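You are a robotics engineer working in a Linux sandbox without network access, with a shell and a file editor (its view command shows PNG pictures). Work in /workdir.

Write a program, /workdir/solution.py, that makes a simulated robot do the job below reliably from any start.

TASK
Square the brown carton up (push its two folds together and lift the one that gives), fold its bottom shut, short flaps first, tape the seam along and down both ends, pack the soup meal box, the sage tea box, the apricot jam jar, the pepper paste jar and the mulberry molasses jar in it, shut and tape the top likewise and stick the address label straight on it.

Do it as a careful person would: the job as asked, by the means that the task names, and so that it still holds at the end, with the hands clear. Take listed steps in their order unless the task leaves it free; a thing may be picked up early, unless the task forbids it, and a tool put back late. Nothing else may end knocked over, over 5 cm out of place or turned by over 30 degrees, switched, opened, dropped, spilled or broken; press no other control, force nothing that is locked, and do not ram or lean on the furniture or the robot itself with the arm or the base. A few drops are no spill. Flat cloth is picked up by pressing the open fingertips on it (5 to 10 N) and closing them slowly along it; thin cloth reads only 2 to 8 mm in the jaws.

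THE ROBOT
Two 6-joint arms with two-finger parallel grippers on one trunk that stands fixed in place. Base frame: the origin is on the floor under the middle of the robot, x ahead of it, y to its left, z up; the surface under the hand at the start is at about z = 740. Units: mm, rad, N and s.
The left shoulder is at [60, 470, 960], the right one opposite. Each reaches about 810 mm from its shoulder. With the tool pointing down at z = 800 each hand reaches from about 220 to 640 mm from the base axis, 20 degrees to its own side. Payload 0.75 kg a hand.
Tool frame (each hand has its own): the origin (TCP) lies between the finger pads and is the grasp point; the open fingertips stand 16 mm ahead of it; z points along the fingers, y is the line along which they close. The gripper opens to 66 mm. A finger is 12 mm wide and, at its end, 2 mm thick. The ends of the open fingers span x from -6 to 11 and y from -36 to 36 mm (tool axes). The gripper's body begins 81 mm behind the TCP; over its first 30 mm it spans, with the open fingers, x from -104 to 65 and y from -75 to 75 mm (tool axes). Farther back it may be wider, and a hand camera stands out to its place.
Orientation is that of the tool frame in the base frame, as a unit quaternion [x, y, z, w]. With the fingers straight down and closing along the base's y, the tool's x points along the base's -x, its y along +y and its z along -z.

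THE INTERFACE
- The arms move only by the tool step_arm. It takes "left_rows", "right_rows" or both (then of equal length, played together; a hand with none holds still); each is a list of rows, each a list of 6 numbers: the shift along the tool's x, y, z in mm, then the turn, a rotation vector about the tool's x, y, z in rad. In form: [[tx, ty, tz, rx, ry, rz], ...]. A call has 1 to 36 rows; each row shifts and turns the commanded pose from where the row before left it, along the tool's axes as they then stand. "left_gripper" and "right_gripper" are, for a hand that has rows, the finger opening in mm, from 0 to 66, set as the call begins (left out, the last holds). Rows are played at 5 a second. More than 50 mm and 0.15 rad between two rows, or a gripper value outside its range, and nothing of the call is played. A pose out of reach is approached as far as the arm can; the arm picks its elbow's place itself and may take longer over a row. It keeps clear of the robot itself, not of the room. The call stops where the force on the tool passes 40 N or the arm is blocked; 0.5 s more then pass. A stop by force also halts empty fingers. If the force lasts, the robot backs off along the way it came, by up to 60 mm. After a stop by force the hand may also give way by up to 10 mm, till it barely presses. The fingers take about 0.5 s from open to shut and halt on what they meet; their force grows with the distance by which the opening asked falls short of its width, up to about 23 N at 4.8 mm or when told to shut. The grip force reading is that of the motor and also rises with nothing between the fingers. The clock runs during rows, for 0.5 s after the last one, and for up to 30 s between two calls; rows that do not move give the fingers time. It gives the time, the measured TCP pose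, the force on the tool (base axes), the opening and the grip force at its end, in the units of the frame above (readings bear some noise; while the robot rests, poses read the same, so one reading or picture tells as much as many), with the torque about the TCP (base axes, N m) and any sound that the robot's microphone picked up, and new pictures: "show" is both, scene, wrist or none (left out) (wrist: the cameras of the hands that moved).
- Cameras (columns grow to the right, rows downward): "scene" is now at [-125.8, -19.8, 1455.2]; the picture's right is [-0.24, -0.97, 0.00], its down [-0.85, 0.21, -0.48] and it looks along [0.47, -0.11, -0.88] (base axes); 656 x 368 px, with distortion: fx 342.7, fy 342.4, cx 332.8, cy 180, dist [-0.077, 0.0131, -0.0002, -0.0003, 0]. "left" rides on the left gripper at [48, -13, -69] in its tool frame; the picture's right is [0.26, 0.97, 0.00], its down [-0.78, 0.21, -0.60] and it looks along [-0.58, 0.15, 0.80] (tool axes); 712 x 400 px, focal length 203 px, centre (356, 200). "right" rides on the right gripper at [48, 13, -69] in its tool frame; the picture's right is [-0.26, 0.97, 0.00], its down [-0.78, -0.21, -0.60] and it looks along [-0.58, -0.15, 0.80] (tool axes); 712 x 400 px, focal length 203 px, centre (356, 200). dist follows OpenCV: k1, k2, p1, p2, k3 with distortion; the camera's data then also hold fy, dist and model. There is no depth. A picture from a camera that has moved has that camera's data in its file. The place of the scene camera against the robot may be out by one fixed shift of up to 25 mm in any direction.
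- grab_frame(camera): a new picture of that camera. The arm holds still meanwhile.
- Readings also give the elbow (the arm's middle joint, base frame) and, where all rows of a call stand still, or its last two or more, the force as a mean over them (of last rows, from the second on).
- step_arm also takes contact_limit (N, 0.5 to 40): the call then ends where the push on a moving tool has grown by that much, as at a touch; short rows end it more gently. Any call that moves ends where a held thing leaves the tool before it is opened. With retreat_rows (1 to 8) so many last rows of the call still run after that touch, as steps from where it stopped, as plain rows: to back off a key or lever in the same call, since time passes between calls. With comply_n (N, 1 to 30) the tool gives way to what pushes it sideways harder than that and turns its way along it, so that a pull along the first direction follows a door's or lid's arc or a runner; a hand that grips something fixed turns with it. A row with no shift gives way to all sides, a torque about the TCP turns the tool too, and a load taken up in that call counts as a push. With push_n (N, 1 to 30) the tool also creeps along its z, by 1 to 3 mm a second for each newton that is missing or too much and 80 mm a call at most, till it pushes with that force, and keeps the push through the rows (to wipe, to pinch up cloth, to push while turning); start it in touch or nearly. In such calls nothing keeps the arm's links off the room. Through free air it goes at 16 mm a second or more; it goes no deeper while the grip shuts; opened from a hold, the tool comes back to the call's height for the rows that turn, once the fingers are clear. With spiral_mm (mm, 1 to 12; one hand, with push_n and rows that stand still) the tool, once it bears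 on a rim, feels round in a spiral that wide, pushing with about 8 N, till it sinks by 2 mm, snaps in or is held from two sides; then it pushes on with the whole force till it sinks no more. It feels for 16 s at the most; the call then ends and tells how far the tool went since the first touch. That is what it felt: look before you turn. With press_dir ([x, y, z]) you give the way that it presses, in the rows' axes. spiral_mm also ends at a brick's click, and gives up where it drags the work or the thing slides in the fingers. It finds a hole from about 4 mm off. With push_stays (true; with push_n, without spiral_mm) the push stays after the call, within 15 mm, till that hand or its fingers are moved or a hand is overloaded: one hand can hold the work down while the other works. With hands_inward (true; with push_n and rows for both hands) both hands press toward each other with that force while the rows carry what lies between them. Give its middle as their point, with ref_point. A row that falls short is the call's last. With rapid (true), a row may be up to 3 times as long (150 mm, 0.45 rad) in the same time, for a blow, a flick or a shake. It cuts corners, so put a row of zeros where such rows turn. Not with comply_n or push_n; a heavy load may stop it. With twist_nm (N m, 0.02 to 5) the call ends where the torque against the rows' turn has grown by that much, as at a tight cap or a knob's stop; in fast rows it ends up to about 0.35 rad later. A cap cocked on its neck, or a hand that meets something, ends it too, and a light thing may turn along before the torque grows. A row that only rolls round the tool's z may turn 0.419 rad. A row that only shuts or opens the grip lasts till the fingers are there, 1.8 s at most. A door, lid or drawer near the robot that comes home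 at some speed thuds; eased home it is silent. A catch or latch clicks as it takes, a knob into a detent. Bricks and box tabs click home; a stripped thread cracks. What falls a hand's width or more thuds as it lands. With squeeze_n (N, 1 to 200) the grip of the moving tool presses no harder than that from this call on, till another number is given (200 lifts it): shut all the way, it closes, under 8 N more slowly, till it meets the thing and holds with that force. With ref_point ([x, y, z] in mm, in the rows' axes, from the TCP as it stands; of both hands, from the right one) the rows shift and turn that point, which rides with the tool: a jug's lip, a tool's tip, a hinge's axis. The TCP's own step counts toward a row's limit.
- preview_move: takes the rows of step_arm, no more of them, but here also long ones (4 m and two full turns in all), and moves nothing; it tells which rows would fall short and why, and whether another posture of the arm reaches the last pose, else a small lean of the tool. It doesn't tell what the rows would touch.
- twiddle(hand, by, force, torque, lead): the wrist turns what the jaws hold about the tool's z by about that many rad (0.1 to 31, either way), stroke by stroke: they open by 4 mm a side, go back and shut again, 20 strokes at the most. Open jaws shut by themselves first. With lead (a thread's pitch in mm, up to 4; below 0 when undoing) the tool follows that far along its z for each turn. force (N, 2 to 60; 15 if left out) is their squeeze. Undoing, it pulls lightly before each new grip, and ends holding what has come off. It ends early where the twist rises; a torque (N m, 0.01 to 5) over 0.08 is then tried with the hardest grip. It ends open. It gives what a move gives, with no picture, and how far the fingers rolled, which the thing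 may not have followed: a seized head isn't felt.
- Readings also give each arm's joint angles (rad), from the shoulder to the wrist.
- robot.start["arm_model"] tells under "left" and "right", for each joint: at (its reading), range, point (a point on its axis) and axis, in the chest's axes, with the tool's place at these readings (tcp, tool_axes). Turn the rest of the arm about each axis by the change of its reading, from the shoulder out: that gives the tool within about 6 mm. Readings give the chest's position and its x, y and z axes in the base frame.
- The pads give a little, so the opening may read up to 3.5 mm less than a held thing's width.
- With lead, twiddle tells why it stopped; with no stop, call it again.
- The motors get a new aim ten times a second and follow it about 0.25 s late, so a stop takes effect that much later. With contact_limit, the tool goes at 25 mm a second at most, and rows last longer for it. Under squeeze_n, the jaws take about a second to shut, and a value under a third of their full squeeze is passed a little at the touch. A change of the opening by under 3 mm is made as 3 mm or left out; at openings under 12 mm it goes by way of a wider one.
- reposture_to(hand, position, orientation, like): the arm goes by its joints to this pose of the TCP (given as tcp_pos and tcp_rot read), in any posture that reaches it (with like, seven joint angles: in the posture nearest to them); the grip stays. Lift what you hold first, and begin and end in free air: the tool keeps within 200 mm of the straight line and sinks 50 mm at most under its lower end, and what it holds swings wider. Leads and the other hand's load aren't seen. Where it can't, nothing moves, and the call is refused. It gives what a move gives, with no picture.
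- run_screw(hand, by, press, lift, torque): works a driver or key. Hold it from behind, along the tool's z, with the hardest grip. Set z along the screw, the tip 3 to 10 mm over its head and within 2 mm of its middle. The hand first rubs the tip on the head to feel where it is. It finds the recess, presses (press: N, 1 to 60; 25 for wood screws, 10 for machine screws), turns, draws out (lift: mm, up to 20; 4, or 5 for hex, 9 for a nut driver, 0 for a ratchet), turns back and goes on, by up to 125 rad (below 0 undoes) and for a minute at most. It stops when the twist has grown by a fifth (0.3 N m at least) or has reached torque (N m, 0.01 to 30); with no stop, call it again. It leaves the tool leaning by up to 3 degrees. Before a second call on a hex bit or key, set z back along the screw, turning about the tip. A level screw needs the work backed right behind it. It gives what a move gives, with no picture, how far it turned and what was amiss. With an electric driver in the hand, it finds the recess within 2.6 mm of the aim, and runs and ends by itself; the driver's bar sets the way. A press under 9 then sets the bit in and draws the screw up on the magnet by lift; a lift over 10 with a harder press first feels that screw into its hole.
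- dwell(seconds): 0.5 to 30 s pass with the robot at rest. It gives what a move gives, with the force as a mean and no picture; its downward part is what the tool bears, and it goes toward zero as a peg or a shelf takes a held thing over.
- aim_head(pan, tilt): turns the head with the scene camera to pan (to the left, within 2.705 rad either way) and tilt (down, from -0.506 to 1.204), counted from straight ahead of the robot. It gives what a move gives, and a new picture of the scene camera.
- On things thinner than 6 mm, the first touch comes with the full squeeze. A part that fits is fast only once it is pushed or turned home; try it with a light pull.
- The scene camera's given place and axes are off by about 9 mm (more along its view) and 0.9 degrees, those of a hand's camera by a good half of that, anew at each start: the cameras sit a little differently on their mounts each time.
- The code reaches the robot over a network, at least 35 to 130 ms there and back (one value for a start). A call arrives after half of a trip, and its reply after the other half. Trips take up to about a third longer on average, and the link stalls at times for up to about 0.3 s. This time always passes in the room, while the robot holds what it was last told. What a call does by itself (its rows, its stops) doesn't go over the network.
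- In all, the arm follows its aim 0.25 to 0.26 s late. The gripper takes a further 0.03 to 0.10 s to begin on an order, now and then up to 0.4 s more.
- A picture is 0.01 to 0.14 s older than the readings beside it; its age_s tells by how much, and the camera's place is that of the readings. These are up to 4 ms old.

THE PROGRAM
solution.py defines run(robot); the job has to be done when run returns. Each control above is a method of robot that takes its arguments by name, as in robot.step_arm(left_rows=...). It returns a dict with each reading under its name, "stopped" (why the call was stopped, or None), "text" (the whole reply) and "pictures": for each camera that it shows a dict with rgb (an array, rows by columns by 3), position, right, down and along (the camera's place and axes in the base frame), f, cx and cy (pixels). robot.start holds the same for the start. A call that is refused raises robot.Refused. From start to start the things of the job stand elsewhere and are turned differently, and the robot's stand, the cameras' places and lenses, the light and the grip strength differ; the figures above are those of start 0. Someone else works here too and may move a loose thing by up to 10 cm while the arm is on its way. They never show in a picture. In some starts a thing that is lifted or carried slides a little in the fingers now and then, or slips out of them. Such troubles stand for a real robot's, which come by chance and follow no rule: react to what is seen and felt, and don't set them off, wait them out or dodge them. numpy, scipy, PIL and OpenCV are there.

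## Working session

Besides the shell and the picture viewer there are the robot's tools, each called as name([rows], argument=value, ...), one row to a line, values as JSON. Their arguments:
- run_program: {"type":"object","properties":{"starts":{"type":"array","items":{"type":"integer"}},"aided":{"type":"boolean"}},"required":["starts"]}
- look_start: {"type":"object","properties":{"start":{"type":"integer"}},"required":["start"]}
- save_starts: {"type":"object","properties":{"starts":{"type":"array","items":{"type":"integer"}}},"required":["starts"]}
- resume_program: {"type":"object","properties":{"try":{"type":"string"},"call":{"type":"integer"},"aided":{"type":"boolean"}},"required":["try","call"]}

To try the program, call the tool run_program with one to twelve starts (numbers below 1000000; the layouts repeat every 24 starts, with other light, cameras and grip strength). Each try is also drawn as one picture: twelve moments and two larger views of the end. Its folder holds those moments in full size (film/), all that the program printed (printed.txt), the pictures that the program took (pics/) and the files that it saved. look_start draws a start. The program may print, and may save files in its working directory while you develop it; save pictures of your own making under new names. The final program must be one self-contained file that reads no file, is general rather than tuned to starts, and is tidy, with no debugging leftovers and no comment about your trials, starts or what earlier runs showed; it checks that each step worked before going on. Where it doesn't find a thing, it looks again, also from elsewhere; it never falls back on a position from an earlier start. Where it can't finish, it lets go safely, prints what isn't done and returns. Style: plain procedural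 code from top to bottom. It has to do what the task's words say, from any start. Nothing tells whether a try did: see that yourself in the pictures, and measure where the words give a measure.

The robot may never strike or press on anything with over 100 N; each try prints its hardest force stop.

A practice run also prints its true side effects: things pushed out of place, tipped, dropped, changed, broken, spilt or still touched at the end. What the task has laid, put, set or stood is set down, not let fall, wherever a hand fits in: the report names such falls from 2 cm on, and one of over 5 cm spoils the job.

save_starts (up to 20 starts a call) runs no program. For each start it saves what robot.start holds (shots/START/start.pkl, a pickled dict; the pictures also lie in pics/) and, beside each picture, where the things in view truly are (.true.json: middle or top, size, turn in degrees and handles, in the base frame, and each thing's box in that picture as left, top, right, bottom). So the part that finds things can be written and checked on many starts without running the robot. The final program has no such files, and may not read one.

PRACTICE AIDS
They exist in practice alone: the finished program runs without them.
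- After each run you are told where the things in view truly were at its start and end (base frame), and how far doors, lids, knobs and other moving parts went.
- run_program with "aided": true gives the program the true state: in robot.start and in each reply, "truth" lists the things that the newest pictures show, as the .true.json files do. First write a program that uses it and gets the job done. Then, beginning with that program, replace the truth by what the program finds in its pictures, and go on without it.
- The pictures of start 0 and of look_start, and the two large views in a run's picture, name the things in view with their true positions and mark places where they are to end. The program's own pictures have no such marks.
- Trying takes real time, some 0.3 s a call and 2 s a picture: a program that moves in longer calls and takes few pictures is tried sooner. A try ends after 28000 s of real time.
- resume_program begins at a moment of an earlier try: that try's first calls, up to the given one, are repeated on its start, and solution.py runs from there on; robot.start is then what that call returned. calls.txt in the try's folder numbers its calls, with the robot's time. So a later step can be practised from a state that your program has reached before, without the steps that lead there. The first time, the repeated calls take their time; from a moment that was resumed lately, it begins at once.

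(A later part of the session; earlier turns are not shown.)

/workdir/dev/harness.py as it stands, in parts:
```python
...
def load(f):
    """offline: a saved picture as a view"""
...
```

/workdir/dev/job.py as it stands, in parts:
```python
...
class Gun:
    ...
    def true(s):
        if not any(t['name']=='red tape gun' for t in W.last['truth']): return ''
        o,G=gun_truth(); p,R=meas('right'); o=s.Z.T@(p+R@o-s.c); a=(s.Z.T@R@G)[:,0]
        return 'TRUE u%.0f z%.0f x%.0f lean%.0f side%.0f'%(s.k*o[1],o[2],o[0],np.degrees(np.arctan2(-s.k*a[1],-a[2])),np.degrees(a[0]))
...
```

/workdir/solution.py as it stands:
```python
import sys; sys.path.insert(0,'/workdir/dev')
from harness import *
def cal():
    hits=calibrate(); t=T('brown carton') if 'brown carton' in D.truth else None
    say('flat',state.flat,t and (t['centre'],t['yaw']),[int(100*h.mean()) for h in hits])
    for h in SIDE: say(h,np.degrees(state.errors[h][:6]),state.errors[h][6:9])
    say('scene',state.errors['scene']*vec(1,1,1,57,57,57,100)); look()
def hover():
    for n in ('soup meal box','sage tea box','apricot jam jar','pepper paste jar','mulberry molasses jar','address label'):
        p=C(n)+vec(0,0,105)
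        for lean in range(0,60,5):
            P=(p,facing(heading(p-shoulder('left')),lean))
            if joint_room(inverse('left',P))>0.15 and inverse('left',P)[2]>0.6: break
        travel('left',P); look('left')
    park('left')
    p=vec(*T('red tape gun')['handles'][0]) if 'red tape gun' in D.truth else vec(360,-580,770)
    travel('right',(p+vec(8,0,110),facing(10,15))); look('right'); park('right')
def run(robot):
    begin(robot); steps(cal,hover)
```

```bash
cd /workdir; cat dev/job.py; cat dev/mot.py | head -175
```

```text
from mot import *
def shiftgood(n,to,z,fix=(0,0),yaw=None):
    c=C(n); p=V(c[0],c[1],z)
    if yaw is None: yaw=-60 if 'jar' in n else (T(n)['yaw']+90+150)%180-150
    R=reachori('left',p+V(0,0,60),yaw)
    one('left',[(p+V(0,0,110),R),(p+V(0,0,60),R)],grip=66)
    e=meas('left')[0]-W.cmd['left'][0]
    shift('left',[-e[0]+fix[0],-e[1]+fix[1],-25],step=10,show='wrist')
    shift('left',[0,0,-35],step=12,show='wrist')
    grip('left',0,hold=4)
    shift('left',[0,0,90],step=25)
    q=V(*to,z+2)
    one('left',[(q+V(0,0,90),R),(q+V(0,0,20),R)])
    one('left',(q-V(0,0,3),R),step=8)
    grip('left',66)
    shift('left',[0,0,100])
def drag(to):
    c,Z=cframe(); R=ori(90,0); p=c+Z@V(0,-60,0); d=V(*to,c[2])-c
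    one('right',[tip([*p[:2],900],R),tip([*p[:2],766],R)],grip=66)
    touch('right',V(0,0,-35)); shift('right',[0,0,-4])
    shift('right',d,step=12)
    shift('right',[0,0,100],show='scene')
def theta():
    for t in W.last['truth']:
        if t['name'] in('brown carton left wall','brown carton right wall'): return t['now']
    for t in W.last['truth']:
        if t['name']=='brown carton back wall': return 180-t['now']
def square(slide=60):
    c,Z=cframe(); c[2]=740
    RL=Z@ori(-90,37,-90); RR=Z@ori(90,36)
    L=c+Z@V(-14,110,0); Rr=c+Z@V(-6,-260,0)
    move(left=tip(L+V(0,25,90),RL),right=tip(Rr+V(0,-25,90),RR),left_gripper=0,right_gripper=46)
    move(left=tip(L+V(0,14,18),RL),right=tip(Rr+V(0,-22,18),RR),step=15)
    touch('left',V(0,0,-35)),touch('right',V(0,0,-35))
    move(left=(W.cmd['left'][0]+Z@V(-6,-22,-3),RL),right=(W.cmd['right'][0]+Z@V(0,26,0),RR),step=5)
    z0=meas('right')[0][2]
    shift('right',[0,0,26],step=6)
    shift('right',Z@V(0,20,0),step=4,show='scene')
    p=meas('right')[0]; p0=V(W.cmd['right'][0][0],p[1]-3,z0); od=W.cmd['right'][0][1]-p[1]; l0=W.cmd['left'][0]
    def at(a,o=0,dz=0,s=0):
        t=np.radians(a); return p0+Z@V(0,150*(1-np.cos(t))+o-s*slide,150*np.sin(t)-5+dz),RR
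    one('right',[at(20,od*0.7),at(35,od*0.4)],step=8,show='scene')
    move(right=[at(50,6,0,.2),at(65,3,0,.5),at(75,2,0,.8),at(83,2,-2,1)],left=[(l0+Z@V(4,-s*slide,2),RL) for s in(.2,.5,.8,1)],step=8,show='both')
    shift('left',Z@V(0,25,8),step=8); shift('left',Z@V(-20,110,110),show='scene')
    one('right',at(90,3,-2,1),step=5,show='both')
    top=V(W.cmd['right'][0][0],*meas('right')[0][1:])
    def over(a,dz=0):
        t=np.radians(a); return top+Z@V(0,-150*np.cos(t)+3,150*(np.sin(t)-1)+dz),RR
    one('right',[over(100,-4),over(110,-4),over(117,-4)],step=5,show='both')
    wait(10)
    one('right',[over(105,3),over(90,6)],step=5,show='scene')
    shift('right',Z@V(0,-50,30),show='scene')
    wait(3); snap()
def cstate():
    """centre and frame of the carton from the truth"""
    l,r=C('brown carton left wall'),C('brown carton right wall')
    return (l+r)/2,unit(l-r)
def sq_pose(h,c,Z,beta,phi,half):
    R=Z@squeeze_ori(h,beta,phi,True)
    return tip(c+Z@V(0,SIDE[h]*half,0),R)
def both(c,Z,beta,phi,half): return {h:sq_pose(h,c,Z,beta,phi,half) for h in SIDE}
def bothway(lst,**kw): return move(left=[p['left'] for p in lst],right=[p['right'] for p in lst],**kw)
def cz(z=917):
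    c,y=cstate(); c[2]=z
    return c,rz(np.radians((T('brown carton')['yaw']+90+90)%180-90))
def takegun(p0=15,p1=35):
    t=T('red tape gun'); G=rz(np.radians(10)); p=V(*t['handles'][0])+G@V(8,0,0); R=ori(10,p0)
    one('right',jpath('right',(p+V(0,0,170),R)),grip=66)
    one('right',(p+V(0,0,30),R))
    e=meas('right')[0]-W.cmd['right'][0]; p=p-e*V(1,1,0)
    one('right',(p-V(0,0,3),R),step=10)
    grip('right',0,hold=5)
    L=235
    one('right',[(p+G@V(L*(1-np.cos(t)),0,L*np.sin(t)+2),ori(10,p0+(p1-p0)*t/(np.pi/2))) for t in np.radians(np.arange(5,96,5))],step=15)
    shift('right',[0,0,150],step=20)
def sidehold(c,Z,along,across,z,yaw=-20,pitch=55): return tip(c+Z@V(across,along,z),Z@ori(yaw,pitch))
def cz(z=917):
    t=T('brown carton inside'); c=V(*t['top']); c[2]=z
    return c,rz(np.radians((t['yaw']+90+90)%180-90))
class Gun:
    def __init__(s,flip,z=917):
        s.c,s.Z=cz(z); s.k=1 if flip else -1; s.yaw=np.degrees(np.arctan2(s.Z[1,0],s.Z[0,0]))+180*flip
    def at(s,u,z,lean,x=0): return gunpose(s.c+s.Z@V(x,s.k*u,z),lean,s.yaw)
    def go(s,*p,step=5,astep=.04,**k):
        v=W.verbose; W.verbose=False
        r=one('right',[s.at(*a) for a in p],step=step,astep=astep,**k); W.verbose=v
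        o=s.Z.T@(roller()-s.c)
        print('#%d'%W.n,p[-1],'roller u%.0f z%.0f x%.0f'%(s.k*o[1],o[2],o[0]),'F',(s.Z.T@force('right')).round(),'T%.2f'%(s.Z.T@W.last['right_ft_torque'])[0],s.true() if r['pictures'] else '','w%.1f'%r['right_gripper_width'],[l for l in r['text'].split('\n') if 'heard' in l],r['stopped'] or '',tsum().split(' back')[0] if r['pictures'] else '')
        return r
    def true(s):
        if not any(t['name']=='red tape gun' for t in W.last['truth']): return ''
        o,G=gun_truth(); p,R=meas('right'); o=s.Z.T@(p+R@o-s.c); a=(s.Z.T@R@G)[:,0]
        return 'TRUE u%.0f z%.0f x%.0f lean%.0f side%.0f'%(s.k*o[1],o[2],o[0],np.degrees(np.arctan2(-s.k*a[1],-a[2])),np.degrees(a[0]))
def putgun(home,p0=15,p1=35):
    G=rz(np.radians(10)); p=V(*home)+G@V(8,0,0); L=235
    arc=[(p+G@V(L*(1-np.cos(t)),0,L*np.sin(t)+2),ori(10,p0+(p1-p0)*t/(np.pi/2))) for t in np.radians(np.arange(90,-1,-5))]
    one('right',[(arc[0][0]+V(0,0,110),arc[0][1]),(arc[0][0]+V(0,0,30),arc[0][1])],step=25,astep=.06,show='scene')
    one('right',arc[2:10],step=12,show='scene')
    one('right',arc[10:],step=12,show='scene')
    grip('right',66); shift('right',[0,0,120],show='scene')
def flip_pose(h,c,Z,beta,phi,half,roll0=0):
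    s=SIDE[h]
    R=Z@ry(np.radians(phi))@ori(-90*s,90,roll0)
    R=Rot.from_rotvec(Z@V(1,0,0)*s*np.radians(90-beta)).as_matrix()@R
    return tip(c+Z@V(0,s*half,0),R)
def rollover(xe=400,ye=-190):
    c,Z=cz(888); G=c+Z@V(-48,0,0); y0=np.arctan2(Z[1,0],Z[0,0])
    def P(G,psi,F,half=113.5,yaw=y0,b=84):
        Y=rz(yaw); return {h:pressed(h,flip_pose(h,G,Y,b,35+psi,half,0),Y@V(0,-SIDE[h]*F,0)) for h in SIDE}
    for h in SIDE: one(h,jpath(h,P(G+V(0,0,130),0,0,170,b=60)[h]),grip=36)
    bothway([P(G,0,0,145)],step=20)
    bothway([P(G,0,0),P(G,0,12)],step=5,show='scene')
    way=[]
    for psi in range(0,91,10):
        t=np.radians(psi); k=np.sin(t)
        way.append(P(V(*(G[:2]*(1-k)+V(xe,ye)*k),740+25+148*np.cos(t)+126*np.sin(t)),psi,12,yaw=y0*(1-k)))
    bothway(way[:5],step=10,astep=.07,show='scene'); bothway(way[5:],step=10,astep=.07,show='scene')
    E=V(xe,ye,860)
    bothway([P(E,90,12,yaw=0)],step=6,show='scene')
    bothway([P(E,90,0,yaw=0),P(E,90,0,150,yaw=0)],step=6)
    bothway([P(E+V(0,0,140),90,0,190,yaw=0,b=60)],show='scene')
def standup(H,Z,to,zh):
    def at(H,Z,a,back=35):
        R=Z@ry(np.radians(a))@ori(10,90,-90); return H-R[:,2]*back,R
    one('right',jpath('right',at(H+V(0,0,80),Z,25,140)),grip=66)
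    one('right',at(H,Z,25,115))
    one('right',at(H,Z,25,35),step=15,show='scene')
    grip('right',0,hold=4,show='scene')
    I=np.eye(3); E=V(to[0]+77,to[1],zh)
    one('right',[at(H+V(20,0,40),Z,35),at(V(E[0]-70,E[1],970),I,55),at(V(E[0]-25,E[1],max(960,zh+75)),I,80),at(E+V(0,0,50),I,96)],step=15,show='scene')
    one('right',[at(E+V(0,0,20),I,96),at(E+V(0,0,-2),I,92)],step=6,show='scene')
    grip('right',66)
    shift('right',[0,-20,90],show='scene')
def topframe():
    c,y=cstate(); c[2]=841; y=y*np.sign(y[1])
    return c,rz(np.arctan2(-y[0],y[1]))
def flaparc(c,Z,side,a,r,R,along=0):
    """side: unit vector from the middle to the wall; a: the flap's angle inward from upright"""
    n=V(*side,0); t=np.radians(a); half=112 if side[1] else 77
    return tip(c+Z@(n*(half-r*np.sin(t))+V(0,0,r*np.cos(t)-(3 if side[1] else 0))+V(abs(n[1]),abs(n[0]),0)*along),Z@R)
from kin import *
import cv2, re, pickle, glob, os, json
class W:
    dry=False; nogun=True; robot=None; last=None; n=0; cmd={}; verbose=True; truth={}; memo={}
def meas(h,r=None):
    r=r or W.last
    return V(*r[h+'_tcp_pos']), Rot.from_quat(r[h+'_tcp_rot']).as_matrix()
def joints(h): return np.delete(np.array(W.last[h+'_joint angles']),2)
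def force(h): return V(*W.last[h+'_ft_force'])
def note(r):
    W.n+=1
    if 'time_s' in r: W.last=r
    for t in r.get('truth') or []: W.truth[t['name']]=t
    for c,p in (r.get('pictures') or {}).items():
        os.makedirs('im',exist_ok=True)
        cv2.imwrite(f'im/{W.n:03d}{c[0]}.png',p['rgb'][:,:,::-1])
        d={k:(v.tolist() if hasattr(v,'tolist') else v) for k,v in p.items() if k!='rgb'}
        json.dump(d,open(f'im/{W.n:03d}{c[0]}.json','w'))
        json.dump(dict(truth=r.get('truth'),read={k:v for k,v in W.last.items() if k not in('pictures','truth','text','arm_model')}),open(f'im/{W.n:03d}.true','w'))
    return r
def save():
    os.makedirs('st',exist_ok=True)
    pickle.dump(dict(n=W.n,cmd=W.cmd,truth=W.truth,memo=W.memo,t=W.last['time_s']),open(f'st/{W.n:04d}.pkl','wb'))
def begin(robot):
    W.robot=robot; W.last=robot.start; W.n=-1; note(robot.start)
    W.cmd={h:meas(h) for h in SIDE}
    if robot.start['time_s']>0:
        best=None
        for f in sorted(glob.glob('/workdir/runs/*/st/*.pkl'),reverse=True):
            s=pickle.load(open(f,'rb'))
            if abs(s['t']-robot.start['time_s'])<0.26 and all(np.linalg.norm(s['cmd'][h][0]-meas(h)[0])<60 for h in SIDE): best=s; print('resumed from',f); break
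        if best: W.n=best['n']; W.cmd=best['cmd']; W.truth=best['truth']; W.memo=best['memo']; note(robot.start); W.n-=1
def between(a,b,t):
    return a[0]+(b[0]-a[0])*t, a[1]@Rot.from_rotvec(Rot.from_matrix(a[1].T@b[1]).as_rotvec()*t).as_matrix()
def gap(a,b): return np.linalg.norm(a[0]-b[0]), np.linalg.norm(Rot.from_matrix(a[1].T@b[1]).as_rotvec())
def row(a,b): return [float(x) for x in np.r_[a[1].T@(b[0]-a[0]),Rot.from_matrix(a[1].T@b[1]).as_rotvec()]]
def tsum(r=None):
    out=[]
    for t in (r or W.last).get('truth') or []:
        n=t['name'].replace('brown carton','C')
        if 'moves' in t: out.append(n[2:].replace('bottom flap','B').replace('top flap','T').replace(' ','')+'=%d'%t['now'])
        elif n=='C': out.append('C%s y%d t%d'%([int(x) for x in t['centre']],t['yaw'],t['tilt']))
        elif 'gun' in n: out.append('gun%s y%d t%d'%([int(x) for x in t['centre']],t['yaw'],t['tilt']))
    return ' '.join(sorted(o for o in out if not o.endswith('=0') and not (o.startswith('gun') and W.nogun)))
def move(left=None,right=None,step=40,astep=0.13,hold=0,tag='',**kw):
    """left/right: a pose or a list of poses (equal length if both)"""
    ways={h:([w] if isinstance(w,tuple) else list(w)) for h,w in (('left',left),('right',right)) if w is not None}
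    path={h:[W.cmd[h]] for h in ways}
    for k in range(max(len(w) for w in ways.values())):
        ends={h:(V(*w[min(k,len(w)-1)][0]),w[min(k,len(w)-1)][1]) for h,w in ways.items()}
        n=int(max(1,*[np.ceil(max(g[0]/step,g[1]/astep)-1e-6) for g in [gap(path[h][-1],ends[h]) for h in ways]]))
        for h in ways:
            a=path[h][-1]; path[h]+=[between(a,ends[h],(i+1)/n) for i in range(n)]
    for h in ways:
        path[h]+=[path[h][-1]]*hold
        q=joints(h); worst=9
        for P in path[h]:
            q2=ik(h,*P,near=q); worst=min(worst,margin(q2)); q=q if q2 is None else q2
        if worst<0.02: raise RuntimeError('reach %s %.2f %s'%(h,worst,[None if (q:=ik(h,*P)) is None else q.round(2).tolist() for P in path[h][::max(1,len(path[h])//4)]]))
    N=len(next(iter(path.values())))-1
    show=kw.pop('show',None)
    for i in range(0,N,36):
        j=min(N,i+36)
        a={h+'_rows':[row(path[h][k],path[h][k+1]) for k in range(i,j)] for h in ways}
        if show and j==N: a['show']=show
        r=note(W.robot.step_arm(**a,**kw))
        for h in ways: W.cmd[h]=path[h][j]
        odd=[l for l in r['text'].split('\n') if l.split(':')[0].split('_')[0] not in ('left','right','time','chest position','chest axes','head pan, tilt') and 'joints allow' not in l]
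        if W.verbose:
            s=''
            for h in ways:
                p,R=meas(h); s+=' %s %s e%s %s F%s w%.0f'%(h[0],p.round().astype(int),(p-W.cmd[h][0]).round().astype(int),np.degrees(Rot.from_matrix(R@W.cmd[h][1].T).as_rotvec()).round().astype(int),force(h).round().astype(int),r[h+'_gripper_width'])
            print('#%d %s%s'%(W.n,tag,s),*[o.replace('the force on the tool changed by as much as was asked; the commanded pose now lies on the row','').replace("'s line, as far along as the tool got",'touch') for o in odd],tsum() if r['pictures'] else '')
        if r['stopped'] and "on the row's line" in r['text']:
            k=i+int(re.search(r'in row (\d+)',r['text']).group(1))
            for h in ways:
                a,b=path[h][k-1],path[h][k]; d=b[0]-a[0]
                t=(meas(h)[0]-a[0]).dot(d)/d.dot(d) if d.dot(d)>1e-6 else 1
                W.cmd[h]=(a[0]+d*t,between(a,b,np.clip(t,0,1))[1])
        elif r['stopped'] or 'push_n' in kw or 'comply_n' in kw:
            for h in ways: W.cmd[h]=meas(h)
        save()
        if r['stopped']: break
    return r
def one(h,way,**kw):
    if 'grip' in kw: kw[h+'_gripper']=kw.pop('grip')
    return move(**{h:way},**kw)
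def shift(h,d,**kw): return one(h,(W.cmd[h][0]+V(*d),W.cmd[h][1]),**kw)
def grip(h,w,hold=3,**kw): return one(h,W.cmd[h],grip=w,hold=hold,**kw)
def snap(c='scene'):
    r=note(W.robot.grab_frame(camera=c)); save(); print('#%d snap %s'%(W.n,c),tsum(r)); return r['pictures'][c]
def head(pan,tilt):
    r=note(W.robot.aim_head(pan=pan,tilt=tilt)); save(); print('#%d head'%W.n,tsum(r)); return r['pictures']['scene']
def wait(s):
    r=note(W.robot.dwell(seconds=s)); save(); return r
def repose(h,P,like=None):
    a={} if like is None else dict(like=[float(x) for x in np.insert(like,2,0)])
    r=note(W.robot.reposture_to(hand=h,position=[float(x) for x in P[0]],orientation=[float(x) for x in Rot.from_matrix(P[1]).as_quat()],**a))
    W.cmd[h]=(V(*P[0]),P[1]); save(); print('#%d repose'%W.n,h,meas(h)[0]-P[0],r['stopped'],joints(h).round(2).tolist()); return r
def campose(h,eye,target,up=(0,0,1)):
    """tool pose which puts the hand camera at eye, looking at target, picture upside down"""
    s=-SIDE[h]
    along=unit(V(-0.58,-0.15*s,0.80)); right=unit(V(-0.26*s,0.97,0)); right=unit(right-along*right.dot(along)); C=np.column_stack([right,np.cross(along,right),along])
    a=unit(V(*target)-V(*eye)); d=unit(V(*up)-a*a.dot(up)); Wd=np.column_stack([np.cross(d,a),d,a])
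    R=Wd@C.T
    return V(*eye)-R@V(48,13*s,-69),R
def tip(p,R,t=(0,0,16)): return (V(*p)-R@V(*t),R)
def gun_truth():
    """gun frame at the roller's centre, in the tool, from the truth"""
    t=W.truth['red tape gun']; p,R=meas('right')
    hc=R.T@(V(*t['handles'][0])-p); d=unit(R.T@(V(*t['centre'])-V(*t['handles'][0])))
    y=V(0,1,0); z=unit(np.cross(d,y)); n=np.cross(z,d); a=np.arctan2(17,90.7)
    x=d*np.cos(a)-n*np.sin(a); G=np.column_stack([x,np.cross(z,x),z])
    return hc+G@V(232,-33.5,0),G
def gunpose(roller,lean,yaw=0):
    o,G=W.memo['gun']
    Gw=rz(np.radians(yaw))@rx(np.radians(lean))@np.column_stack([V(0,0,-1),V(0,1,0),V(1,0,0)])
    R=Gw@G.T
    return V(*roller)-R@o,R
def roller():
    p,R=meas('right'); return p+R@W.memo['gun'][0]
def T(n): return W.truth[n]
def C(n): return V(*W.truth[n]['centre'])
def settle(h,P,tol=1.5,n=3,**kw):
    """go to P and work off the arm's lag"""
    one(h,P,**kw)
    for i in range(n):
        e=P[0]-meas(h)[0]
        if np.abs(e).max()<tol: break
        one(h,(W.cmd[h][0]+e,P[1]))
def reachori(h,p,yaw,least=0):
    """the most upright tool at p with closing axis across yaw, leaning away from the shoulder"""
    out=unit((p-shoulder(h))*V(1,1,0))
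    for lean in range(least,70,2):
        R=Rot.from_rotvec(np.cross(V(0,0,-1),out)*np.radians(lean)).as_matrix()@ori(yaw)
        if np.linalg.norm(p-R[:,2]*HAND-shoulder(h))<585: return R
def squeeze_ori(h,beta,phi,flip=False):
    """fingers toward the carton's end wall (beta off the vertical), turned about y by phi; camera on the low side"""
    s=SIDE[h]
    R=ori(-90*s,beta,180 if flip else 0)
    return ry(-np.radians(phi))@R

def cframe():
    t=T('brown carton'); return V(*t['centre']),rz(np.radians(t['yaw']+90))
def turned(P,o,R): return o+R@(P[0]-o),R@P[1]
def touch(h,d,limit=6,step=2.5):
    """go along d till the tool meets something; it should come from a move in the same direction"""
    r=shift(h,d,step=step,contact_limit=limit)
    return bool(r['stopped'])
def jpath(h,P,n=24):
    """poses on the way to P with the wrist turned joint by joint and the TCP on a straight line"""
    a=W.cmd[h]; q0=ik(h,*a,near=joints(h)); q1=ik(h,*P)
    if q1 is None: raise RuntimeError('jpath: out of reach %s %.0f'%(P[0],np.linalg.norm(P[0]-P[1][:,2]*HAND-shoulder(h))))
    out=[]
    for t in np.linspace(0,1,n+1)[1:]:
        p,R=fk(h,q0+(q1-q0)*t); out.append((p,R))
    out[-1]=P
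    return out

def natural(h,p,pitch,roll=0):
    """tool in the arm's own plane"""
    d=V(*p)-shoulder(h); return ori(np.degrees(np.arctan2(d[1],d[0])),pitch,roll)
STIFF=V(85,230,190,45,120,20)
def pressed(h,P,F,at=None):
    """command that makes the tool, standing at P, exert F (at the world point at)"""
    q=ik(h,*P,near=joints(h))
    if q is None: raise RuntimeError('pressed: out of reach %s'%P[0])
    M=np.zeros(3) if at is None else np.cross((V(*at)-P[0])/1000,F)
    return fk(h,q+jac(h,q).T@np.r_[F,M]/STIFF)
```

```bash
cd /workdir; ls runs; for r in 023 028 030 039 040 042; do echo "#### $r"; cat runs/$r*/solution.py 2>/dev/null | head -70; done
```

```text
002_start1
003_start0
004_start0
005_start0
006_start0
007_start0
008_start0
009_start0
010_start0
011_start0
012_start0
013_start0
014_start0
015_start0
016_start0
017_start0
018_start0
019_start0
020_start0
021_start0
022_start0
023_start0
024_start0
025_start0
026_start0
027_start0
028_start0
029_start0
030_start0
031_start0
032_start0
033_start0
034_start0
035_start0
036_start0
037_start0
038_start0
039_start0
040_start0
041_start0
042_start0
043_start0
044_start0
045_start0
046_start0
047_start0
048_start0
049_start0
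050_start0
051_start0
052_start0
053_start0
054_start0
055_start0
056_start0
057_start0
058_start0
059_start0
060_start0
061_start0
062_start0
063_start0
064_start0
065_start0
066_start0
067_start0
068_start0
069_start0
070_start0
071_start0
072_start0
073_start0
074_start0
075_start0
075_start10
075_start5
076_start0
076_start1
076_start10
076_start11
076_start2
076_start3
076_start4
076_start6
076_start7
076_start9
#### 023
import sys; sys.path.insert(0,'/workdir/dev')
from job import *
def run(robot):
    begin(robot)
    shiftgood('soup meal box',(400,330),760,(4,-4)); W.verbose=False
    shiftgood('mulberry molasses jar',(290,310),785)
    one('left',(V(330,150,950),ori(-70,20)))
    head(-0.2,0.98)
    drag((335,-160))
    W.verbose=True
    square()
#### 028
import sys; sys.path.insert(0,'/workdir/dev')
from job import *
def run(robot):
    begin(robot)
    H=V(*T('brown carton back bottom flap')['pivot']); Z=rz(np.radians(-8)); H=H+Z@V(0,15,0)
    def at(H,Z,a,back=35): 
        R=Z@ry(np.radians(a))@ori(10,90,-90); return H-R[:,2]*back,R
    shift('right',[0,-30,80])
    one('right',jpath('right',at(H+V(0,0,60),Z,25,130)),grip=66,show='scene')
    one('right',at(H,Z,25,115),show='both')
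    one('right',at(H,Z,25,35),step=15,show='both')
    grip('right',0,hold=4,show='both')
    I=np.eye(3)
    one('right',[at(H+V(20,0,40),Z,35),at(V(350,-200,980),I,55)],step=15,show='scene')
    one('right',[at(V(400,-190,1000),I,80),at(V(435,-190,985),I,100)],step=15,show='scene')
    one('right',[at(V(435,-190,940),I,100)],step=10,show='scene')
    one('right',[at(V(435,-190,912),I,90)],step=6,show='scene')
    grip('right',66,show='both')
    shift('right',[0,-40,80],show='scene')
    shift('right',[-60,-200,0],show='scene')
#### 030
import sys; sys.path.insert(0,'/workdir/dev')
from job import *
def run(robot):
    begin(robot)
    one('right',(W.cmd['right'][0]+V(0,20,-14),ori(10,90,-90).copy().T.T if 0 else ry(np.radians(95))@ori(10,90,-90)),step=5,show='scene')
    t=T('brown carton back bottom flap'); B=V(*t['pivot']); print(B,t['axis'])
    H=B+V(-73,110,-4); print(H,T('brown carton left bottom flap')['pivot'])
    def at(a,r=60,pitch=45,out=0,dx=25):
        t=np.radians(a)
        return tip(H+V(dx,-r*np.sin(t)+out,r*np.cos(t)+3*np.sin(t)),ori(-90,pitch,180))
    def L(lst,**kw): return one('left',[at(*a) for a in lst],**kw)
    one('left',jpath('left',at(0,110,45,80)),grip=0)
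    L([(0,62,45,40)],show='scene')
    for a in (0,15,30,45): L([(a,62,45,0)],step=6,show='scene')
    L([(a,58,45,0) for a in (60,75)],step=8,show='scene')
    L([(a,55,40,0) for a in (90,97)],step=8,show='both')
    L([(a,55,40,0) for a in (75,50,25)]+[(0,62,45,25)],step=10,show='scene')
    wait(5); snap()
#### 039
import sys; sys.path.insert(0,'/workdir/dev')
from job import *
def run(robot):
    begin(robot)
    c=V(363,-196,913)
    E={'left':V(4,0,8),'right':V(-4,10,2)}
    def at(h,x,r,z,g=0,e=30,w=66):
        s=SIDE[h]; R=ori(-90*s,90-e,-s*g)
        d=R[:,1]*s
        return tip(c-E[h]+V(x,s*(110-r),z)-d*w/2,R)
    def two(lst,**kw): return move(left=[at('left',*a) for a in lst],right=[at('right',*a) for a in lst],**kw)
    move(left=(W.cmd['left'][0]+V(0,40,40),W.cmd['left'][1]),right=(W.cmd['right'][0]+V(0,-40,40),W.cmd['right'][1]))
    move(left=jpath('left',at('left',-30,-40,80)),right=jpath('right',at('right',-30,-40,80)),left_gripper=66,right_gripper=66)
    two([(-30,-20,55),(-30,25,50),(-30,40,25),(-30,42,0)],step=10,show='scene')
    two([(-30,42,0,30),(-28,42,0,55),(-24,42,1,75,28),(-18,42,2,90,25)],astep=0.09,show='scene')
    two([(-18,42,2,90,25,42)],step=3,left_gripper=42,right_gripper=42,show='scene')
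    two([(-18,42,2,90,25,42)],step=3,show='scene')
    one('right',at('right',-18,42,6,90,25,42),grip=54)
    one('right',[at('right',-18,-30,40,90,25,42),at('right',-18,-60,90,90,25,42)],step=15,show='scene')
    c=cstate()[0]; c[2]=913
    def sw(x,z,y=-15): return tip(c+V(x,y,z),ori(90,30,0))
    one('right',jpath('right',sw(72,120,-40)),grip=66)
    one('right',[sw(72,60)],step=15,show='scene')
    one('right',[sw(30,60)],step=8,show='scene')
    one('right',[sw(5,55),sw(-4,42)],step=8,show='scene')
    one('right',[sw(-2,30)],step=8,show='both')
    shift('left',[0,80,36],step=12,show='scene')
    one('right',[sw(0,-6)],step=6,show='both')
#### 040
import sys; sys.path.insert(0,'/workdir/dev')
from job import *
def run(robot):
    begin(robot)
    c=cstate()[0]; c[2]=917; print(c)
    def bk(a,r=58,out=0,dz=0,y=-15):
        t=np.radians(a); return tip(c+V(75-r*np.sin(t)+(5+out)*np.cos(t),y,r*np.cos(t)+(5+out)*np.sin(t)+dz),ori(90,30,0))
    one('right',jpath('right',bk(0,58,25,70)),grip=0)
    one('right',[bk(0,58,25),bk(0),bk(20),bk(40)],step=10,show='scene')
    one('right',[bk(60),bk(75),bk(90),bk(100)],step=8,show='scene')
    p,R=W.cmd['left']
    one('left',(p+V(0,0,14),R),grip=66,hold=2)
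    shift('left',[0,85,40],step=15,show='scene')
    c=cstate()[0]; c[2]=917; print(c)
    def hold(x,z,y=70): return tip(c+V(x,y,z),ori(-90,60,0))
    one('left',jpath('left',hold(-35,95,120)))
    one('left',[hold(-35,80),hold(-25,50),hold(-12,25),hold(-3,-12)],step=10,show='both')
    shift('right',[0,-60,100],show='scene')
#### 042
import sys; sys.path.insert(0,'/workdir/dev')
from job import *
def run(robot):
    begin(robot)
    c,Z=cz()
    def arc(s,a,r=58,out=0,dz=0,y=0):
        t=np.radians(a); return tip(c+Z@V(s*(75-r*np.sin(t)+(5+out)*np.cos(t)),y,r*np.cos(t)+(5+out)*np.sin(t)+dz),ori(90,30,0) if s>0 else ori(-70,50,0))
    shift('left',[0,30,50])
    one('left',jpath('left',arc(-1,30,58,35,20,40)),grip=0,show='scene')
    one('left',[arc(-1,a,y=35) for a in (30,50,70)],step=8,show='scene')
    one('left',[arc(-1,a,y=35) for a in (90,112)],step=8,show='both')
    wait(20)
    move(right=[arc(1,a,y=-25) for a in(70,40)]+[arc(1,40,58,40,40,-100)],left=[arc(-1,a,y=25) for a in (70,40)]+[arc(-1,40,58,20,40,60)],step=15,show='scene')
    c,Z=cz()
    def hold(x,z,y=70): return tip(c+Z@V(x,y,z),Z@ori(-90,55,0))
    one('left',jpath('left',hold(0,85)),grip=56,show='scene')
    one('left',[hold(-3,-18)],step=10,show='both')
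```

```bash
cd /workdir; for r in 024 025 026 027 029 041 043 044 045 054 055 056 057 058 059 060 061 072 073 074; do echo "#### $r"; tail -n +4 runs/$r*/solution.py 2>/dev/null | head -40; done; cat dev/kin.py | head -20
```

```text
#### 024
    begin(robot)
    c,Z=cframe(); RR=W.cmd['right'][1]
    top=meas('right')[0]-V(8,0,0)
    def over(a,dz=0):
        t=np.radians(a); return top+Z@V(0,-150*np.cos(t)+3,150*(np.sin(t)-1)+dz),RR
    for hold in (0.5,25):
        one('right',[over(100,-2),over(110,0),over(118,0)],step=5,show='scene')
        wait(hold)
        one('right',[over(105,3),over(90,6)],step=5,show='scene')
        shift('right',Z@V(0,-50,20),show='scene')
        wait(5); snap()
        if hold<1:
            th=np.radians(theta()); c,Z=cframe(); N=c+Z@V(0,-110-150*np.cos(th),150*np.sin(th)+2)
            print(N,top)
            one('right',[(top+V(0,-150*np.cos(th)-20,150*(np.sin(th)-1)-2),RR),over(75,-3),over(82,-3),over(90,-3)],step=6,show='scene')
#### 025
    begin(robot)
    shiftgood('soup meal box',(400,330),760,(0,0),44); W.verbose=False
    shiftgood('mulberry molasses jar',(290,310),785)
    one('left',(V(330,150,950),ori(-70,20)))
    head(-0.2,0.98)
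    drag((347,-192))
    W.verbose=True
    square()
#### 026
    begin(robot)
    c,y=cstate(); Z=rz(np.radians(-8)); c[2]=817; B=60
    bothway([both(c+V(0,0,130),Z,B,45,175),both(c,Z,B,45,150)],left_gripper=66,right_gripper=66,show='both')
    bothway([both(c,Z,B,45,112)],step=8,show='scene')
    bothway([both(c,Z,B,45,98)],step=5,show='both')
    c2=V(375,-200,935); I=np.eye(3)
    bothway([both(c+V(30,0,10),I,B,45,98),both(c2,I,B,45,98)],step=15,show='scene')
    bothway([both(c2,I,B,a,98) for a in (30,15,0)],show='scene')
    bothway([both(c2,I,B,a,98) for a in (-15,-30,-45)],show='scene')
    c3=V(375,-200,862)
    bothway([both(c3,I,B,-45,98)],step=10,show='both')
    bothway([both(c3,I,B,-45,150)],step=10,show='scene')
    bothway([both(c3+V(0,0,150),I,B,0,200)],show='scene')
#### 027
    begin(robot)
    c,y=cstate(); Z=rz(np.radians(-8)); c[2]=817; B=60
    P=both(c+V(0,0,150),Z,B,45,185)
    move(left=jpath('left',P['left']),right=jpath('right',P['right']),left_gripper=66,right_gripper=66,show='scene')
    bothway([both(c,Z,B,45,150)],show='both')
    bothway([both(c,Z,B,45,112)],step=8,show='scene')
    bothway([both(c,Z,B,45,98)],step=5,show='both')
    c2=V(375,-200,935); I=np.eye(3)
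    bothway([both(c+V(30,0,10),I,B,45,98),both(c2,I,B,45,98)],step=15,show='scene')
    bothway([both(c2,I,B,a,98) for a in (30,15,0)],show='scene')
    bothway([both(c2,I,B,a,98) for a in (-15,-30,-45)],show='scene')
    c3=V(375,-200,862)
    bothway([both(c3,I,B,-45,98)],step=10,show='both')
    bothway([both(c3,I,B,-45,150)],step=10,show='scene')
    bothway([both(c3+V(0,0,150),I,B,0,200)],show='scene')
#### 029
    begin(robot)
    Hs={h:V(*T('brown carton %s bottom flap'%h)['pivot']) for h in SIDE}; print(Hs)
    def at(h,a,r=60,pitch=45,out=0):
        s=SIDE[h]; t=np.radians(a)
        return tip(Hs[h]+V(0,-s*r*np.sin(t)+s*out,r*np.cos(t)+3*np.sin(t)),ori(-90*s,pitch,180))
    def two(lst,**kw): return move(left=[at('left',*a) for a in lst],right=[at('right',*a) for a in lst],**kw)
    move(left=jpath('left',at('left',0,110,45,70)),right=jpath('right',at('right',0,110,45,70)),left_gripper=0,right_gripper=0)
    two([(0,62,45,25)],show='scene')
    two([(a,62,45,4) for a in (0,15,30)],step=8,show='scene')
    two([(a,58,45,2) for a in (45,60)],step=8,show='scene')
    two([(a,55,40,0) for a in (75,90,95)],step=8,show='both')
    two([(a,55,40,0) for a in (75,50,25)]+[(0,62,45,25)],step=10,show='scene')
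    wait(5); snap()
    two([(25,58,45),(50,55,40),(75,50,35),(95,40,30),(115,35,25)],step=8,show='scene')
    two([(95,40,30),(75,50,35),(50,55,40),(20,58,45)],step=8,show='scene')
    wait(5); snap()
#### 041
    begin(robot)
    shift('left',[-10,60,70],grip=0,show='scene')
    c,Z=cz()
    def arc(s,a,r=58,out=0,dz=0,y=0):
        t=np.radians(a); return tip(c+Z@V(s*(75-r*np.sin(t)+(5+out)*np.cos(t)),y,r*np.cos(t)+(5+out)*np.sin(t)+dz),ori(90,30,0) if s>0 else ori(-70,48,0))
    move(right=[arc(1,50,58,30,20,-25),arc(1,50,58,10,0,-25)],left=jpath('left',arc(-1,30,58,25,10,25)))
    move(right=[arc(1,a,y=-25) for a in(50,60,75,90,100)],left=[arc(-1,a,y=25) for a in (35,55,75,90,108)],step=8,show='scene')
    wait(20)
    move(right=[arc(1,a,y=-25) for a in(70,40)]+[arc(1,40,58,40,40,-100)],left=[arc(-1,a,y=25) for a in (70,40)]+[arc(-1,40,58,20,40,60)],step=15,show='scene')
    c,Z=cz()
    def hold(x,z,y=70): return tip(c+Z@V(x,y,z),Z@ori(-90,55,0))
    one('left',jpath('left',hold(0,85)),grip=56,show='scene')
    one('left',[hold(-3,-18)],step=10,show='both')
#### 043
    begin(robot); W.nogun=False
    W.memo['gun']=gun_truth(); print(W.memo['gun'][0],W.memo['gun'][1]*100)
    def at(y,z,lean): return gunpose(V(400,y,z),lean,0)
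    move(left=campose('left',(300,-90,870),(400,-290,830)),right=at(-230,800,10))
    one('right',at(-230,750,10),step=8,show='both'); print(roller()); snap('left')
    one('right',at(-330,750,10),step=8,show='scene'); print(roller()); snap('left')
    one('right',at(-360,800,10),step=8,show='scene'); print(roller()); snap('left')
    one('right',at(-360,800,-20),step=15,show='scene'); print(roller()); snap('left')
    one('right',at(-380,820,-20),step=8,show='scene'); print(roller()); snap('left')
    print([t['name'] for t in W.last['truth']]); print(W.last['text'])
#### 044
    begin(robot); W.nogun=False
    W.memo['gun']=gun_truth()
    def at(y,z,lean,x=400,yaw=0): return gunpose(V(x,y,z),lean,yaw)
    move(left=campose('left',(300,-60,890),(400,-290,830)),right=at(-250,810,0))
    def stroke(a,b,lean,yaw=0,z=760):
        one('right',at(a[1],810,lean,a[0],yaw))
        one('right',at(a[1],z,lean,a[0],yaw),step=8,hold=4); print(roller()); snap('left')
        one('right',at(b[1],z,lean,b[0],yaw),step=6); print(roller())
        one('right',at(b[1],800,lean,b[0],yaw),step=8); snap('left')
    stroke((400,-370),(400,-450),-33)
    stroke((400,-200),(400,-300),40)
    stroke((440,-235),(360,-235),20,-90)
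    stroke((310,-300),(310,-400),10)
    snap()
#### 045
    begin(robot); W.nogun=False
    W.truth.setdefault('red tape gun',dict(name='red tape gun',centre=[414,-606,769],handles=[[325,-639,769]],yaw=10,tilt=0))
    shift('left',[20,70,0],step=6,show='scene')
    shift('left',[0,0,100],step=15,show='scene')
    c,Z=cz(); c=c+V(20,70,0)*W.dry
    one('left',jpath('left',sidehold(c,Z,-15,25,85)),grip=30,show='scene')
    one('left',sidehold(c,Z,-15,22,20),step=8,show='scene')
    one('left',sidehold(c,Z,-15,15,-12),step=8,show='both')
    takegun()
    one('right',(V(380,-330,1230),ori(0,35)),step=25,astep=.06,show='both')
    W.memo['gun']=gun_truth(); print(W.memo['gun'][0],W.memo['gun'][1]*100); wait(0.5)
#### 054
    begin(robot); W.nogun=False
    c,Z=cz()
    one('left',sidehold(c,Z,10,0,75,-33),step=15)
    one('left',sidehold(c,Z,-5,-50,65,-33,45),step=10,grip=50)
    one('left',sidehold(c,Z,-5,-48,5,-33,45),step=8,show='both')
    one('left',sidehold(c,Z,-5,-55,-35,-33,45),step=8,show='both')
    one('right',(V(380,-380,1230),ori(0,57)),step=25,astep=.04,hold=3)
    one('right',(V(400,-380,1180),ori(0,36)),step=25,astep=.04,show='both')
    W.memo['gun']=gun_truth(); print(W.memo['gun'][0],W.memo['gun'][1]*100)
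    g=Gun(False)
    g.go((100,110,30,40),(-80,90,35,40),(-150,60,33,20),(-150,10,25),(-148,-45,12),step=25,astep=.06,show='both')
    print(gun_truth()[0])
    for u in (-130,-122,-115,-108,-100): g.go((u,-45,10),show='scene')
    for z in (-30,-15,0,10): g.go((-105,z,12))
    snap()
#### 055
    begin(robot); W.nogun=False
    g=Gun(True)
    for u in (-125,-115,-108,-100,-92,-84,-76): g.go((u,-45,-6),show='scene')
    for z in (-35,-20,-5): g.go((-85,z,-6),show='scene')
#### 056
    begin(robot); W.nogun=False
    g=Gun(False)
    g.go((-145,-40,10),(-145,50,20),(60,60,50),(85,40,82),step=20,astep=.07,show='scene')
    for z in (25,18,12,5,-5,-15): g.go((85,z,82),show='scene')
    g.go((100,-10,82),show='scene')
    g.go((100,35,82),(100,30,52),(155,25,52),(155,-40,52),step=15,astep=.07,show='scene')
    R=g.Z@ori(-80,62); P=tip(g.c+g.Z@V(0,114+85,-75),R)
    one('left',jpath('left',P),show='wrist')
    g.go((55,-45,55),step=8,show='scene')
    for u in (48,42,36,30,24,18): g.go((u,-45,55),show='scene')
    snap('left')
#### 057
    begin(robot); W.nogun=False
    g=Gun(True)
    g.go((-135,-28,-8))
    for u in (-115,-100,-90,-82,-76,-70,-64,-58,-52): g.go((u,-28,-8),show='scene')
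    for z in (-18,-8,2,12): g.go((-55,z,-8),show='scene')
    snap('right')
#### 058
    begin(robot); W.nogun=False
    one('right',(V(380,-380,1230),ori(0,40)),step=25,astep=.04,hold=3)
    one('right',(V(400,-380,1180),ori(0,20)),step=25,astep=.04,show='both')
    W.memo['gun']=gun_truth(); print(W.memo['gun'][0],W.memo['gun'][1]*100)
    g=Gun(False)
    g.go((100,110,30,40),(-80,90,35,40),(-145,60,36,20),(-145,10,28),(-140,-33,16),step=25,astep=.06,show='both')
    for u,l in ((-110,8),(-90,4),(-78,2),(-68,2),(-60,2)): g.go((u,-30,l),show='scene')
    for z in (-15,0,12): g.go((-60,z,3),show='scene')
#### 059
    begin(robot); W.nogun=False
    snap()
    g=Gun(False); print(g.c,g.yaw)
    g.go((-118,30,14,8),(-126,72,28,20),show='scene')
    g.go((-100,74,28,22),show='scene')
    for z,x in ((55,20),(35,14),(22,8),(14,6)): g.go((-98,z,26,x),show='scene')
    for u in (-70,-40,-10,20,50,80): g.go((u,14,26+(u+100)/15,6),show='scene')
#### 060
    begin(robot); W.nogun=False
    g=Gun(False); print(g.c,g.yaw)
    for p in ((100,6,42,2),(120,8,46,2),(136,6,50,2),(132,-5,52,2),(115,-8,52,2),(100,-8,52,2),(90,-8,52,2),(90,-20,52,2),(90,-32,52,2),(95,-32,44,2),(100,-32,36,2),(105,-32,28,2),(110,-32,20,2)): g.go(p,show='scene')
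#### 061
    begin(robot); W.nogun=False
    g=Gun(False); print(g.c,g.yaw)
    g.go((190,-20,20,2),(230,70,20,2),step=20)
    shift('left',[-20,40,120],step=20)
    one('left',(V(280,150,1100),ori(-30,30)),step=30)
    snap()
    c,Z=cz()
    P=campose('left',c+Z@V(-20,260,40),c+Z@V(0,110,-30))
    one('left',jpath('left',P),show='wrist')
#### 072
    begin(robot)
    rollover()
    one('left',jpath('left',(V(300,150,1080),ori(-40,20))))
    if W.dry: standup(V(328,-190,895),np.eye(3),(350,-185),841); return
    t=max((T('brown carton %s top flap'%n) for n in ('front','back')),key=lambda t:t['centre'][2])
    y=cstate()[1]; y=y*np.sign(y[1])
    standup(V(*t['pivot']),rz(np.arctan2(-y[0],y[1])),(350,-185),841)
#### 073
    begin(robot)
    c,Z=topframe()
    def S(a,r): return {h:flaparc(c,Z,(0,SIDE[h]),a,r,ori(-90*SIDE[h],25)) for h in SIDE}
    up=lambda P,d:{h:(P[h][0]+V(0,0,d),P[h][1]) for h in P}
    P=up(S(25,60),70)
    repose('right',P['right']); one('left',jpath('left',P['left']))
    bothway([P],left_gripper=0,right_gripper=0,hold=2)
    bothway([S(25,58)],step=15,show='scene')
    bothway([S(a,52) for a in range(10,-51,-15)],step=10,show='scene')
    bothway([S(a,52) for a in range(-65,-96,-15)],step=10,show='scene')
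    bothway([S(a,54) for a in (-70,-45,-20)]+[up(S(0,60),70)],step=15,show='scene')
    def L(a,r): return {h:flaparc(c,Z,(-SIDE[h],0),a,r,ori(-90*SIDE[h],35),SIDE[h]*15) for h in SIDE}
    bothway([up(L(22,60),60)])
    bothway([L(22,58)],step=15,show='scene')
    bothway([L(a,52) for a in range(10,-51,-15)],step=10,show='scene')
    bothway([L(a,52) for a in (-65,-80,-90)],step=10,show='scene')
    bothway([L(a,54) for a in (-70,-45,-20)]+[up(L(0,60),70)],step=15,show='scene')
    move(left=(V(300,150,1080),ori(-40,20)),right=(V(330,-450,1080),ori(40,20)),show='scene')
#### 074
    begin(robot)
    c,Z=topframe()
    up=lambda P,d:{h:(P[h][0]+V(0,0,d),P[h][1]) for h in P}
    def L(a,r,F=0):
        out={}
        for h,pitch,u in (('left',30,25),('right',15,42)):
            s=SIDE[h]; t=np.radians(a)
            P=flaparc(c,Z,(-s,0),a,r,ori(-90*s,pitch),u)
            out[h]=pressed(h,P,Z@V(-s*np.cos(t),0,np.sin(t))*F)
        return out
    bothway([up(L(25,62),50)])
    bothway([L(25,62)],step=15,show='scene')
    bothway([L(5,60),L(-5,60,6),L(-20,60,6)],step=8,show='scene')
    bothway([L(a,58,6) for a in (-35,-50)],step=10,show='scene')
    bothway([L(a,58,6) for a in (-65,-80,-90)],step=10,show='scene')
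    bothway([L(a,60) for a in (-70,-45,-20)]+[up(L(0,60),50)],step=15,show='scene')
    move(left=(V(300,150,1080),ori(-40,20)),right=(V(330,-450,1080),ori(40,20)),show='scene')
import numpy as np
from scipy.spatial.transform import Rotation as Rot
np.set_printoptions(precision=1, suppress=True, linewidth=200)
SIDE={'left':1,'right':-1}
UPPER,FORE,HAND,CRANK=305.9,300.0,199.7,0.1974
LIM=np.array([[-3.054,3.054],[-1.815,1.2217],[0.035,3.106],[-3.054,3.054],[-1.832,2.199],[-3.054,3.054]])
def V(*a): return np.array(a,float)
def unit(v): v=np.asarray(v,float); return v/np.linalg.norm(v)
def rx(a): c,s=np.cos(a),np.sin(a); return np.array([[1,0,0],[0,c,-s],[0,s,c]])
def ry(a): c,s=np.cos(a),np.sin(a); return np.array([[c,0,s],[0,1,0],[-s,0,c]])
def rz(a): c,s=np.cos(a),np.sin(a); return np.array([[c,-s,0],[s,c,0],[0,0,1]])
def shoulder(h): return V(60,470*SIDE[h],960)
def fk(h,q,full=False):
    s=-SIDE[h]
    A=rz(s*q[0]); e=shoulder(h)+A@ry(q[1]+CRANK)@V(0,0,UPPER)
    B=A@ry(q[1]+q[2]); w=e+B@V(0,0,FORE)
    R=B@rz(s*q[3])@ry(q[4])@rz(s*q[5])
    p=w+R[:,2]*HAND
    return (p,R,e,w) if full else (p,R)
def ik(h,p,R,near=None):
```

View /workdir/start0/pics/000_scene.png

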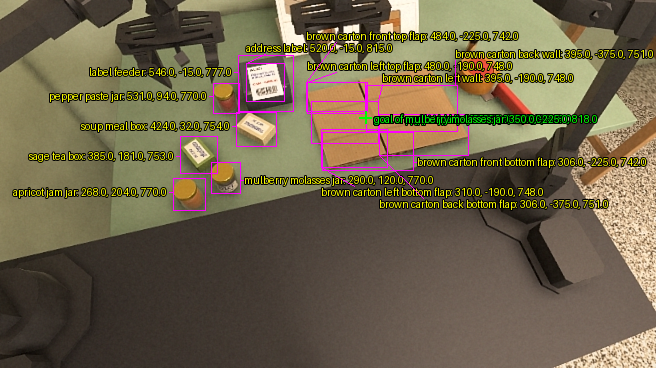

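```bash
cd /workdir; cat dev/lay.py | head -30; python3 - <<'E'
import json,glob
for s in range(12):
    f=glob.glob(f'shots/{s}/pics/*scene.true.json')
    if not f: continue
    t=json.load(open(f[0])); t=t if isinstance(t,list) else t.get('things',t)
    if s==0: print([ (x['name']) for x in t if 'carton' not in x['name']]); print([x for x in t if 'gun' in x['name'] or 'label' in x['name']])
    print(s,' '.join('%s(%d,%d,%d)'%(x['name'].split()[0][:4] if 'label' not in x['name'] else x['name'][:7],*x['centre'][:2],x.get('yaw',0)) for x in t if 'centre' in x and (x['name']=='brown carton' or 'carton' not in x['name'])))
E
```

```text
import sys; sys.path.insert(0,'/workdir/dev')
from kin import *
import json,glob,cv2
ims=[]
for s in range(12):
    T={}
    for f in glob.glob(f'/workdir/shots/{s}/pics/*.true.json'):
        d=json.load(open(f)); d=d if isinstance(d,list) else d.get('things',d)
        for t in d: T[t['name']]=t
    im=np.full((260,480,3),255,np.uint8); k=0.4
    P=lambda p:(int((450-p[1])*k),int((800-p[0])*k))
    def box(c,a,b,yaw,col):
        R=rz(np.radians(yaw)); pts=[P(V(*c)+R@V(i*a/2,j*b/2,0)) for i,j in((1,1),(1,-1),(-1,-1),(-1,1))]
        cv2.polylines(im,[np.array(pts)],True,col,1)
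    for x in range(200,800,100): cv2.line(im,P((x,450)),P((x,-750)),(230,230,230))
    for y in range(-700,450,100): cv2.line(im,P((150,y)),P((800,y)),(230,230,230) if y else (150,150,150))
    for n,t in T.items():
        if n=='brown carton':
            R=rz(np.radians(t['yaw'])); box(V(*t['centre'])+R@V(75,0,0),370,254,t['yaw'],(0,90,160)); box(t['centre'],220,101,t['yaw'],(0,90,160))
        elif 'jar' in n and 'goal' not in n: cv2.circle(im,P(t['centre']),int(26*k),(0,0,255))
        elif 'carton' not in n and 'size' in t: box(t['centre'],t['size'][0],t['size'][1],t['yaw'],(0,150,0) if 'box' in n else (0,0,0))
    cv2.putText(im,str(s),(4,16),0,0.6,(0,0,0)); cv2.rectangle(im,(0,0),(479,259),(0,0,0))
    ims.append(im)
    if s==0: print({n:{k:v for k,v in t.items() if k!='box'} for n,t in T.items() if 'flap' not in n or 'left bottom' in n})
cv2.imwrite('/workdir/tmp/lay.png',np.vstack([np.hstack(ims[i:i+3]) for i in range(0,12,3)]))
['soup meal box', 'sage tea box', 'apricot jam jar', 'pepper paste jar', 'mulberry molasses jar', 'address label', 'label feeder']
[{'name': 'address label', 'centre': [520.0, -15.0, 815.0], 'size': [76.0, 114.0, 0.0], 'yaw': -90.0, 'tilt': 0, 'foot_top_z': [814.0, 816.0], 'box': [246, 63, 284, 101]}, {'name': 'label feeder', 'centre': [546.0, -15.0, 777.0], 'size': [120.0, 118.0, 75.0], 'yaw': -90.0, 'tilt': 0, 'foot_top_z': [740.0, 815.0], 'box': [238, 55, 293, 111]}]
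0 brow(395,-225,-90) soup(424,32,-46) sage(385,181,118) apri(268,204,156) pepp(531,94,77) mulb(290,120,-90) address(520,-15,-90) label f(546,-15,-90)
1 brow(395,-125,-90) soup(389,46,100) sage(405,160,-90) apri(375,254,74) pepp(564,-27,-94) mulb(284,251,-175) address(520,85,-90)
2 brow(462,-178,-61) soup(467,75,82) sage(364,56,161) apri(447,167,-81) pepp(564,270,8) mulb(408,289,-156) address(646,110,-62) label f(669,122,-62)
3 soup(485,230,58) sage(405,124,-106) apri(323,-24,-71) pepp(474,19,57) mulb(321,260,-96) address(595,72,-61) label f(617,85,-61)
4 brow(344,-171,-62) soup(406,44,-85) sage(533,246,-175) apri(290,29,-85) pepp(372,189,-111) mulb(348,314,-172) address(520,62,-112) label f(544,53,-112)
5 brow(517,-196,-84) soup(491,46,113) sage(484,156,14) apri(357,-8,-111) pepp(350,102,-80) mulb(326,181,20) address(595,32,-95) label f(621,30,-95)
6 brow(434,-204,-111) soup(491,7,-147) sage(461,212,90) apri(376,9,-19) pepp(391,120,26) mulb(316,215,142) address(614,46,-69)
7 brow(405,-257,-93) soup(417,26,-80) sage(335,161,-154) apri(384,-52,5) pepp(283,47,-65) mulb(481,150,138) address(530,-17,-97)
8 brow(360,-129,-84) soup(443,84,-20) sage(349,209,-149) apri(327,105,175) pepp(574,201,-75) mulb(446,263,148) address(551,75,-78)
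9 brow(445,-75,-90) soup(422,96,0) sage(455,210,-90) apri(349,120,83) pepp(490,285,82) mulb(343,239,-113) address(570,135,-90) label f(596,135,-90)
10 brow(380,-197,-94) soup(477,59,40) sage(525,180,80) apri(367,8,-179) pepp(310,116,78) mulb(322,264,-172) address(603,50,-117)
11 brow(320,-176,-88) soup(420,26,-98) sage(310,174,0) apri(442,292,111) pepp(297,272,-96) mulb(291,52,-47) address(541,67,-92)
```

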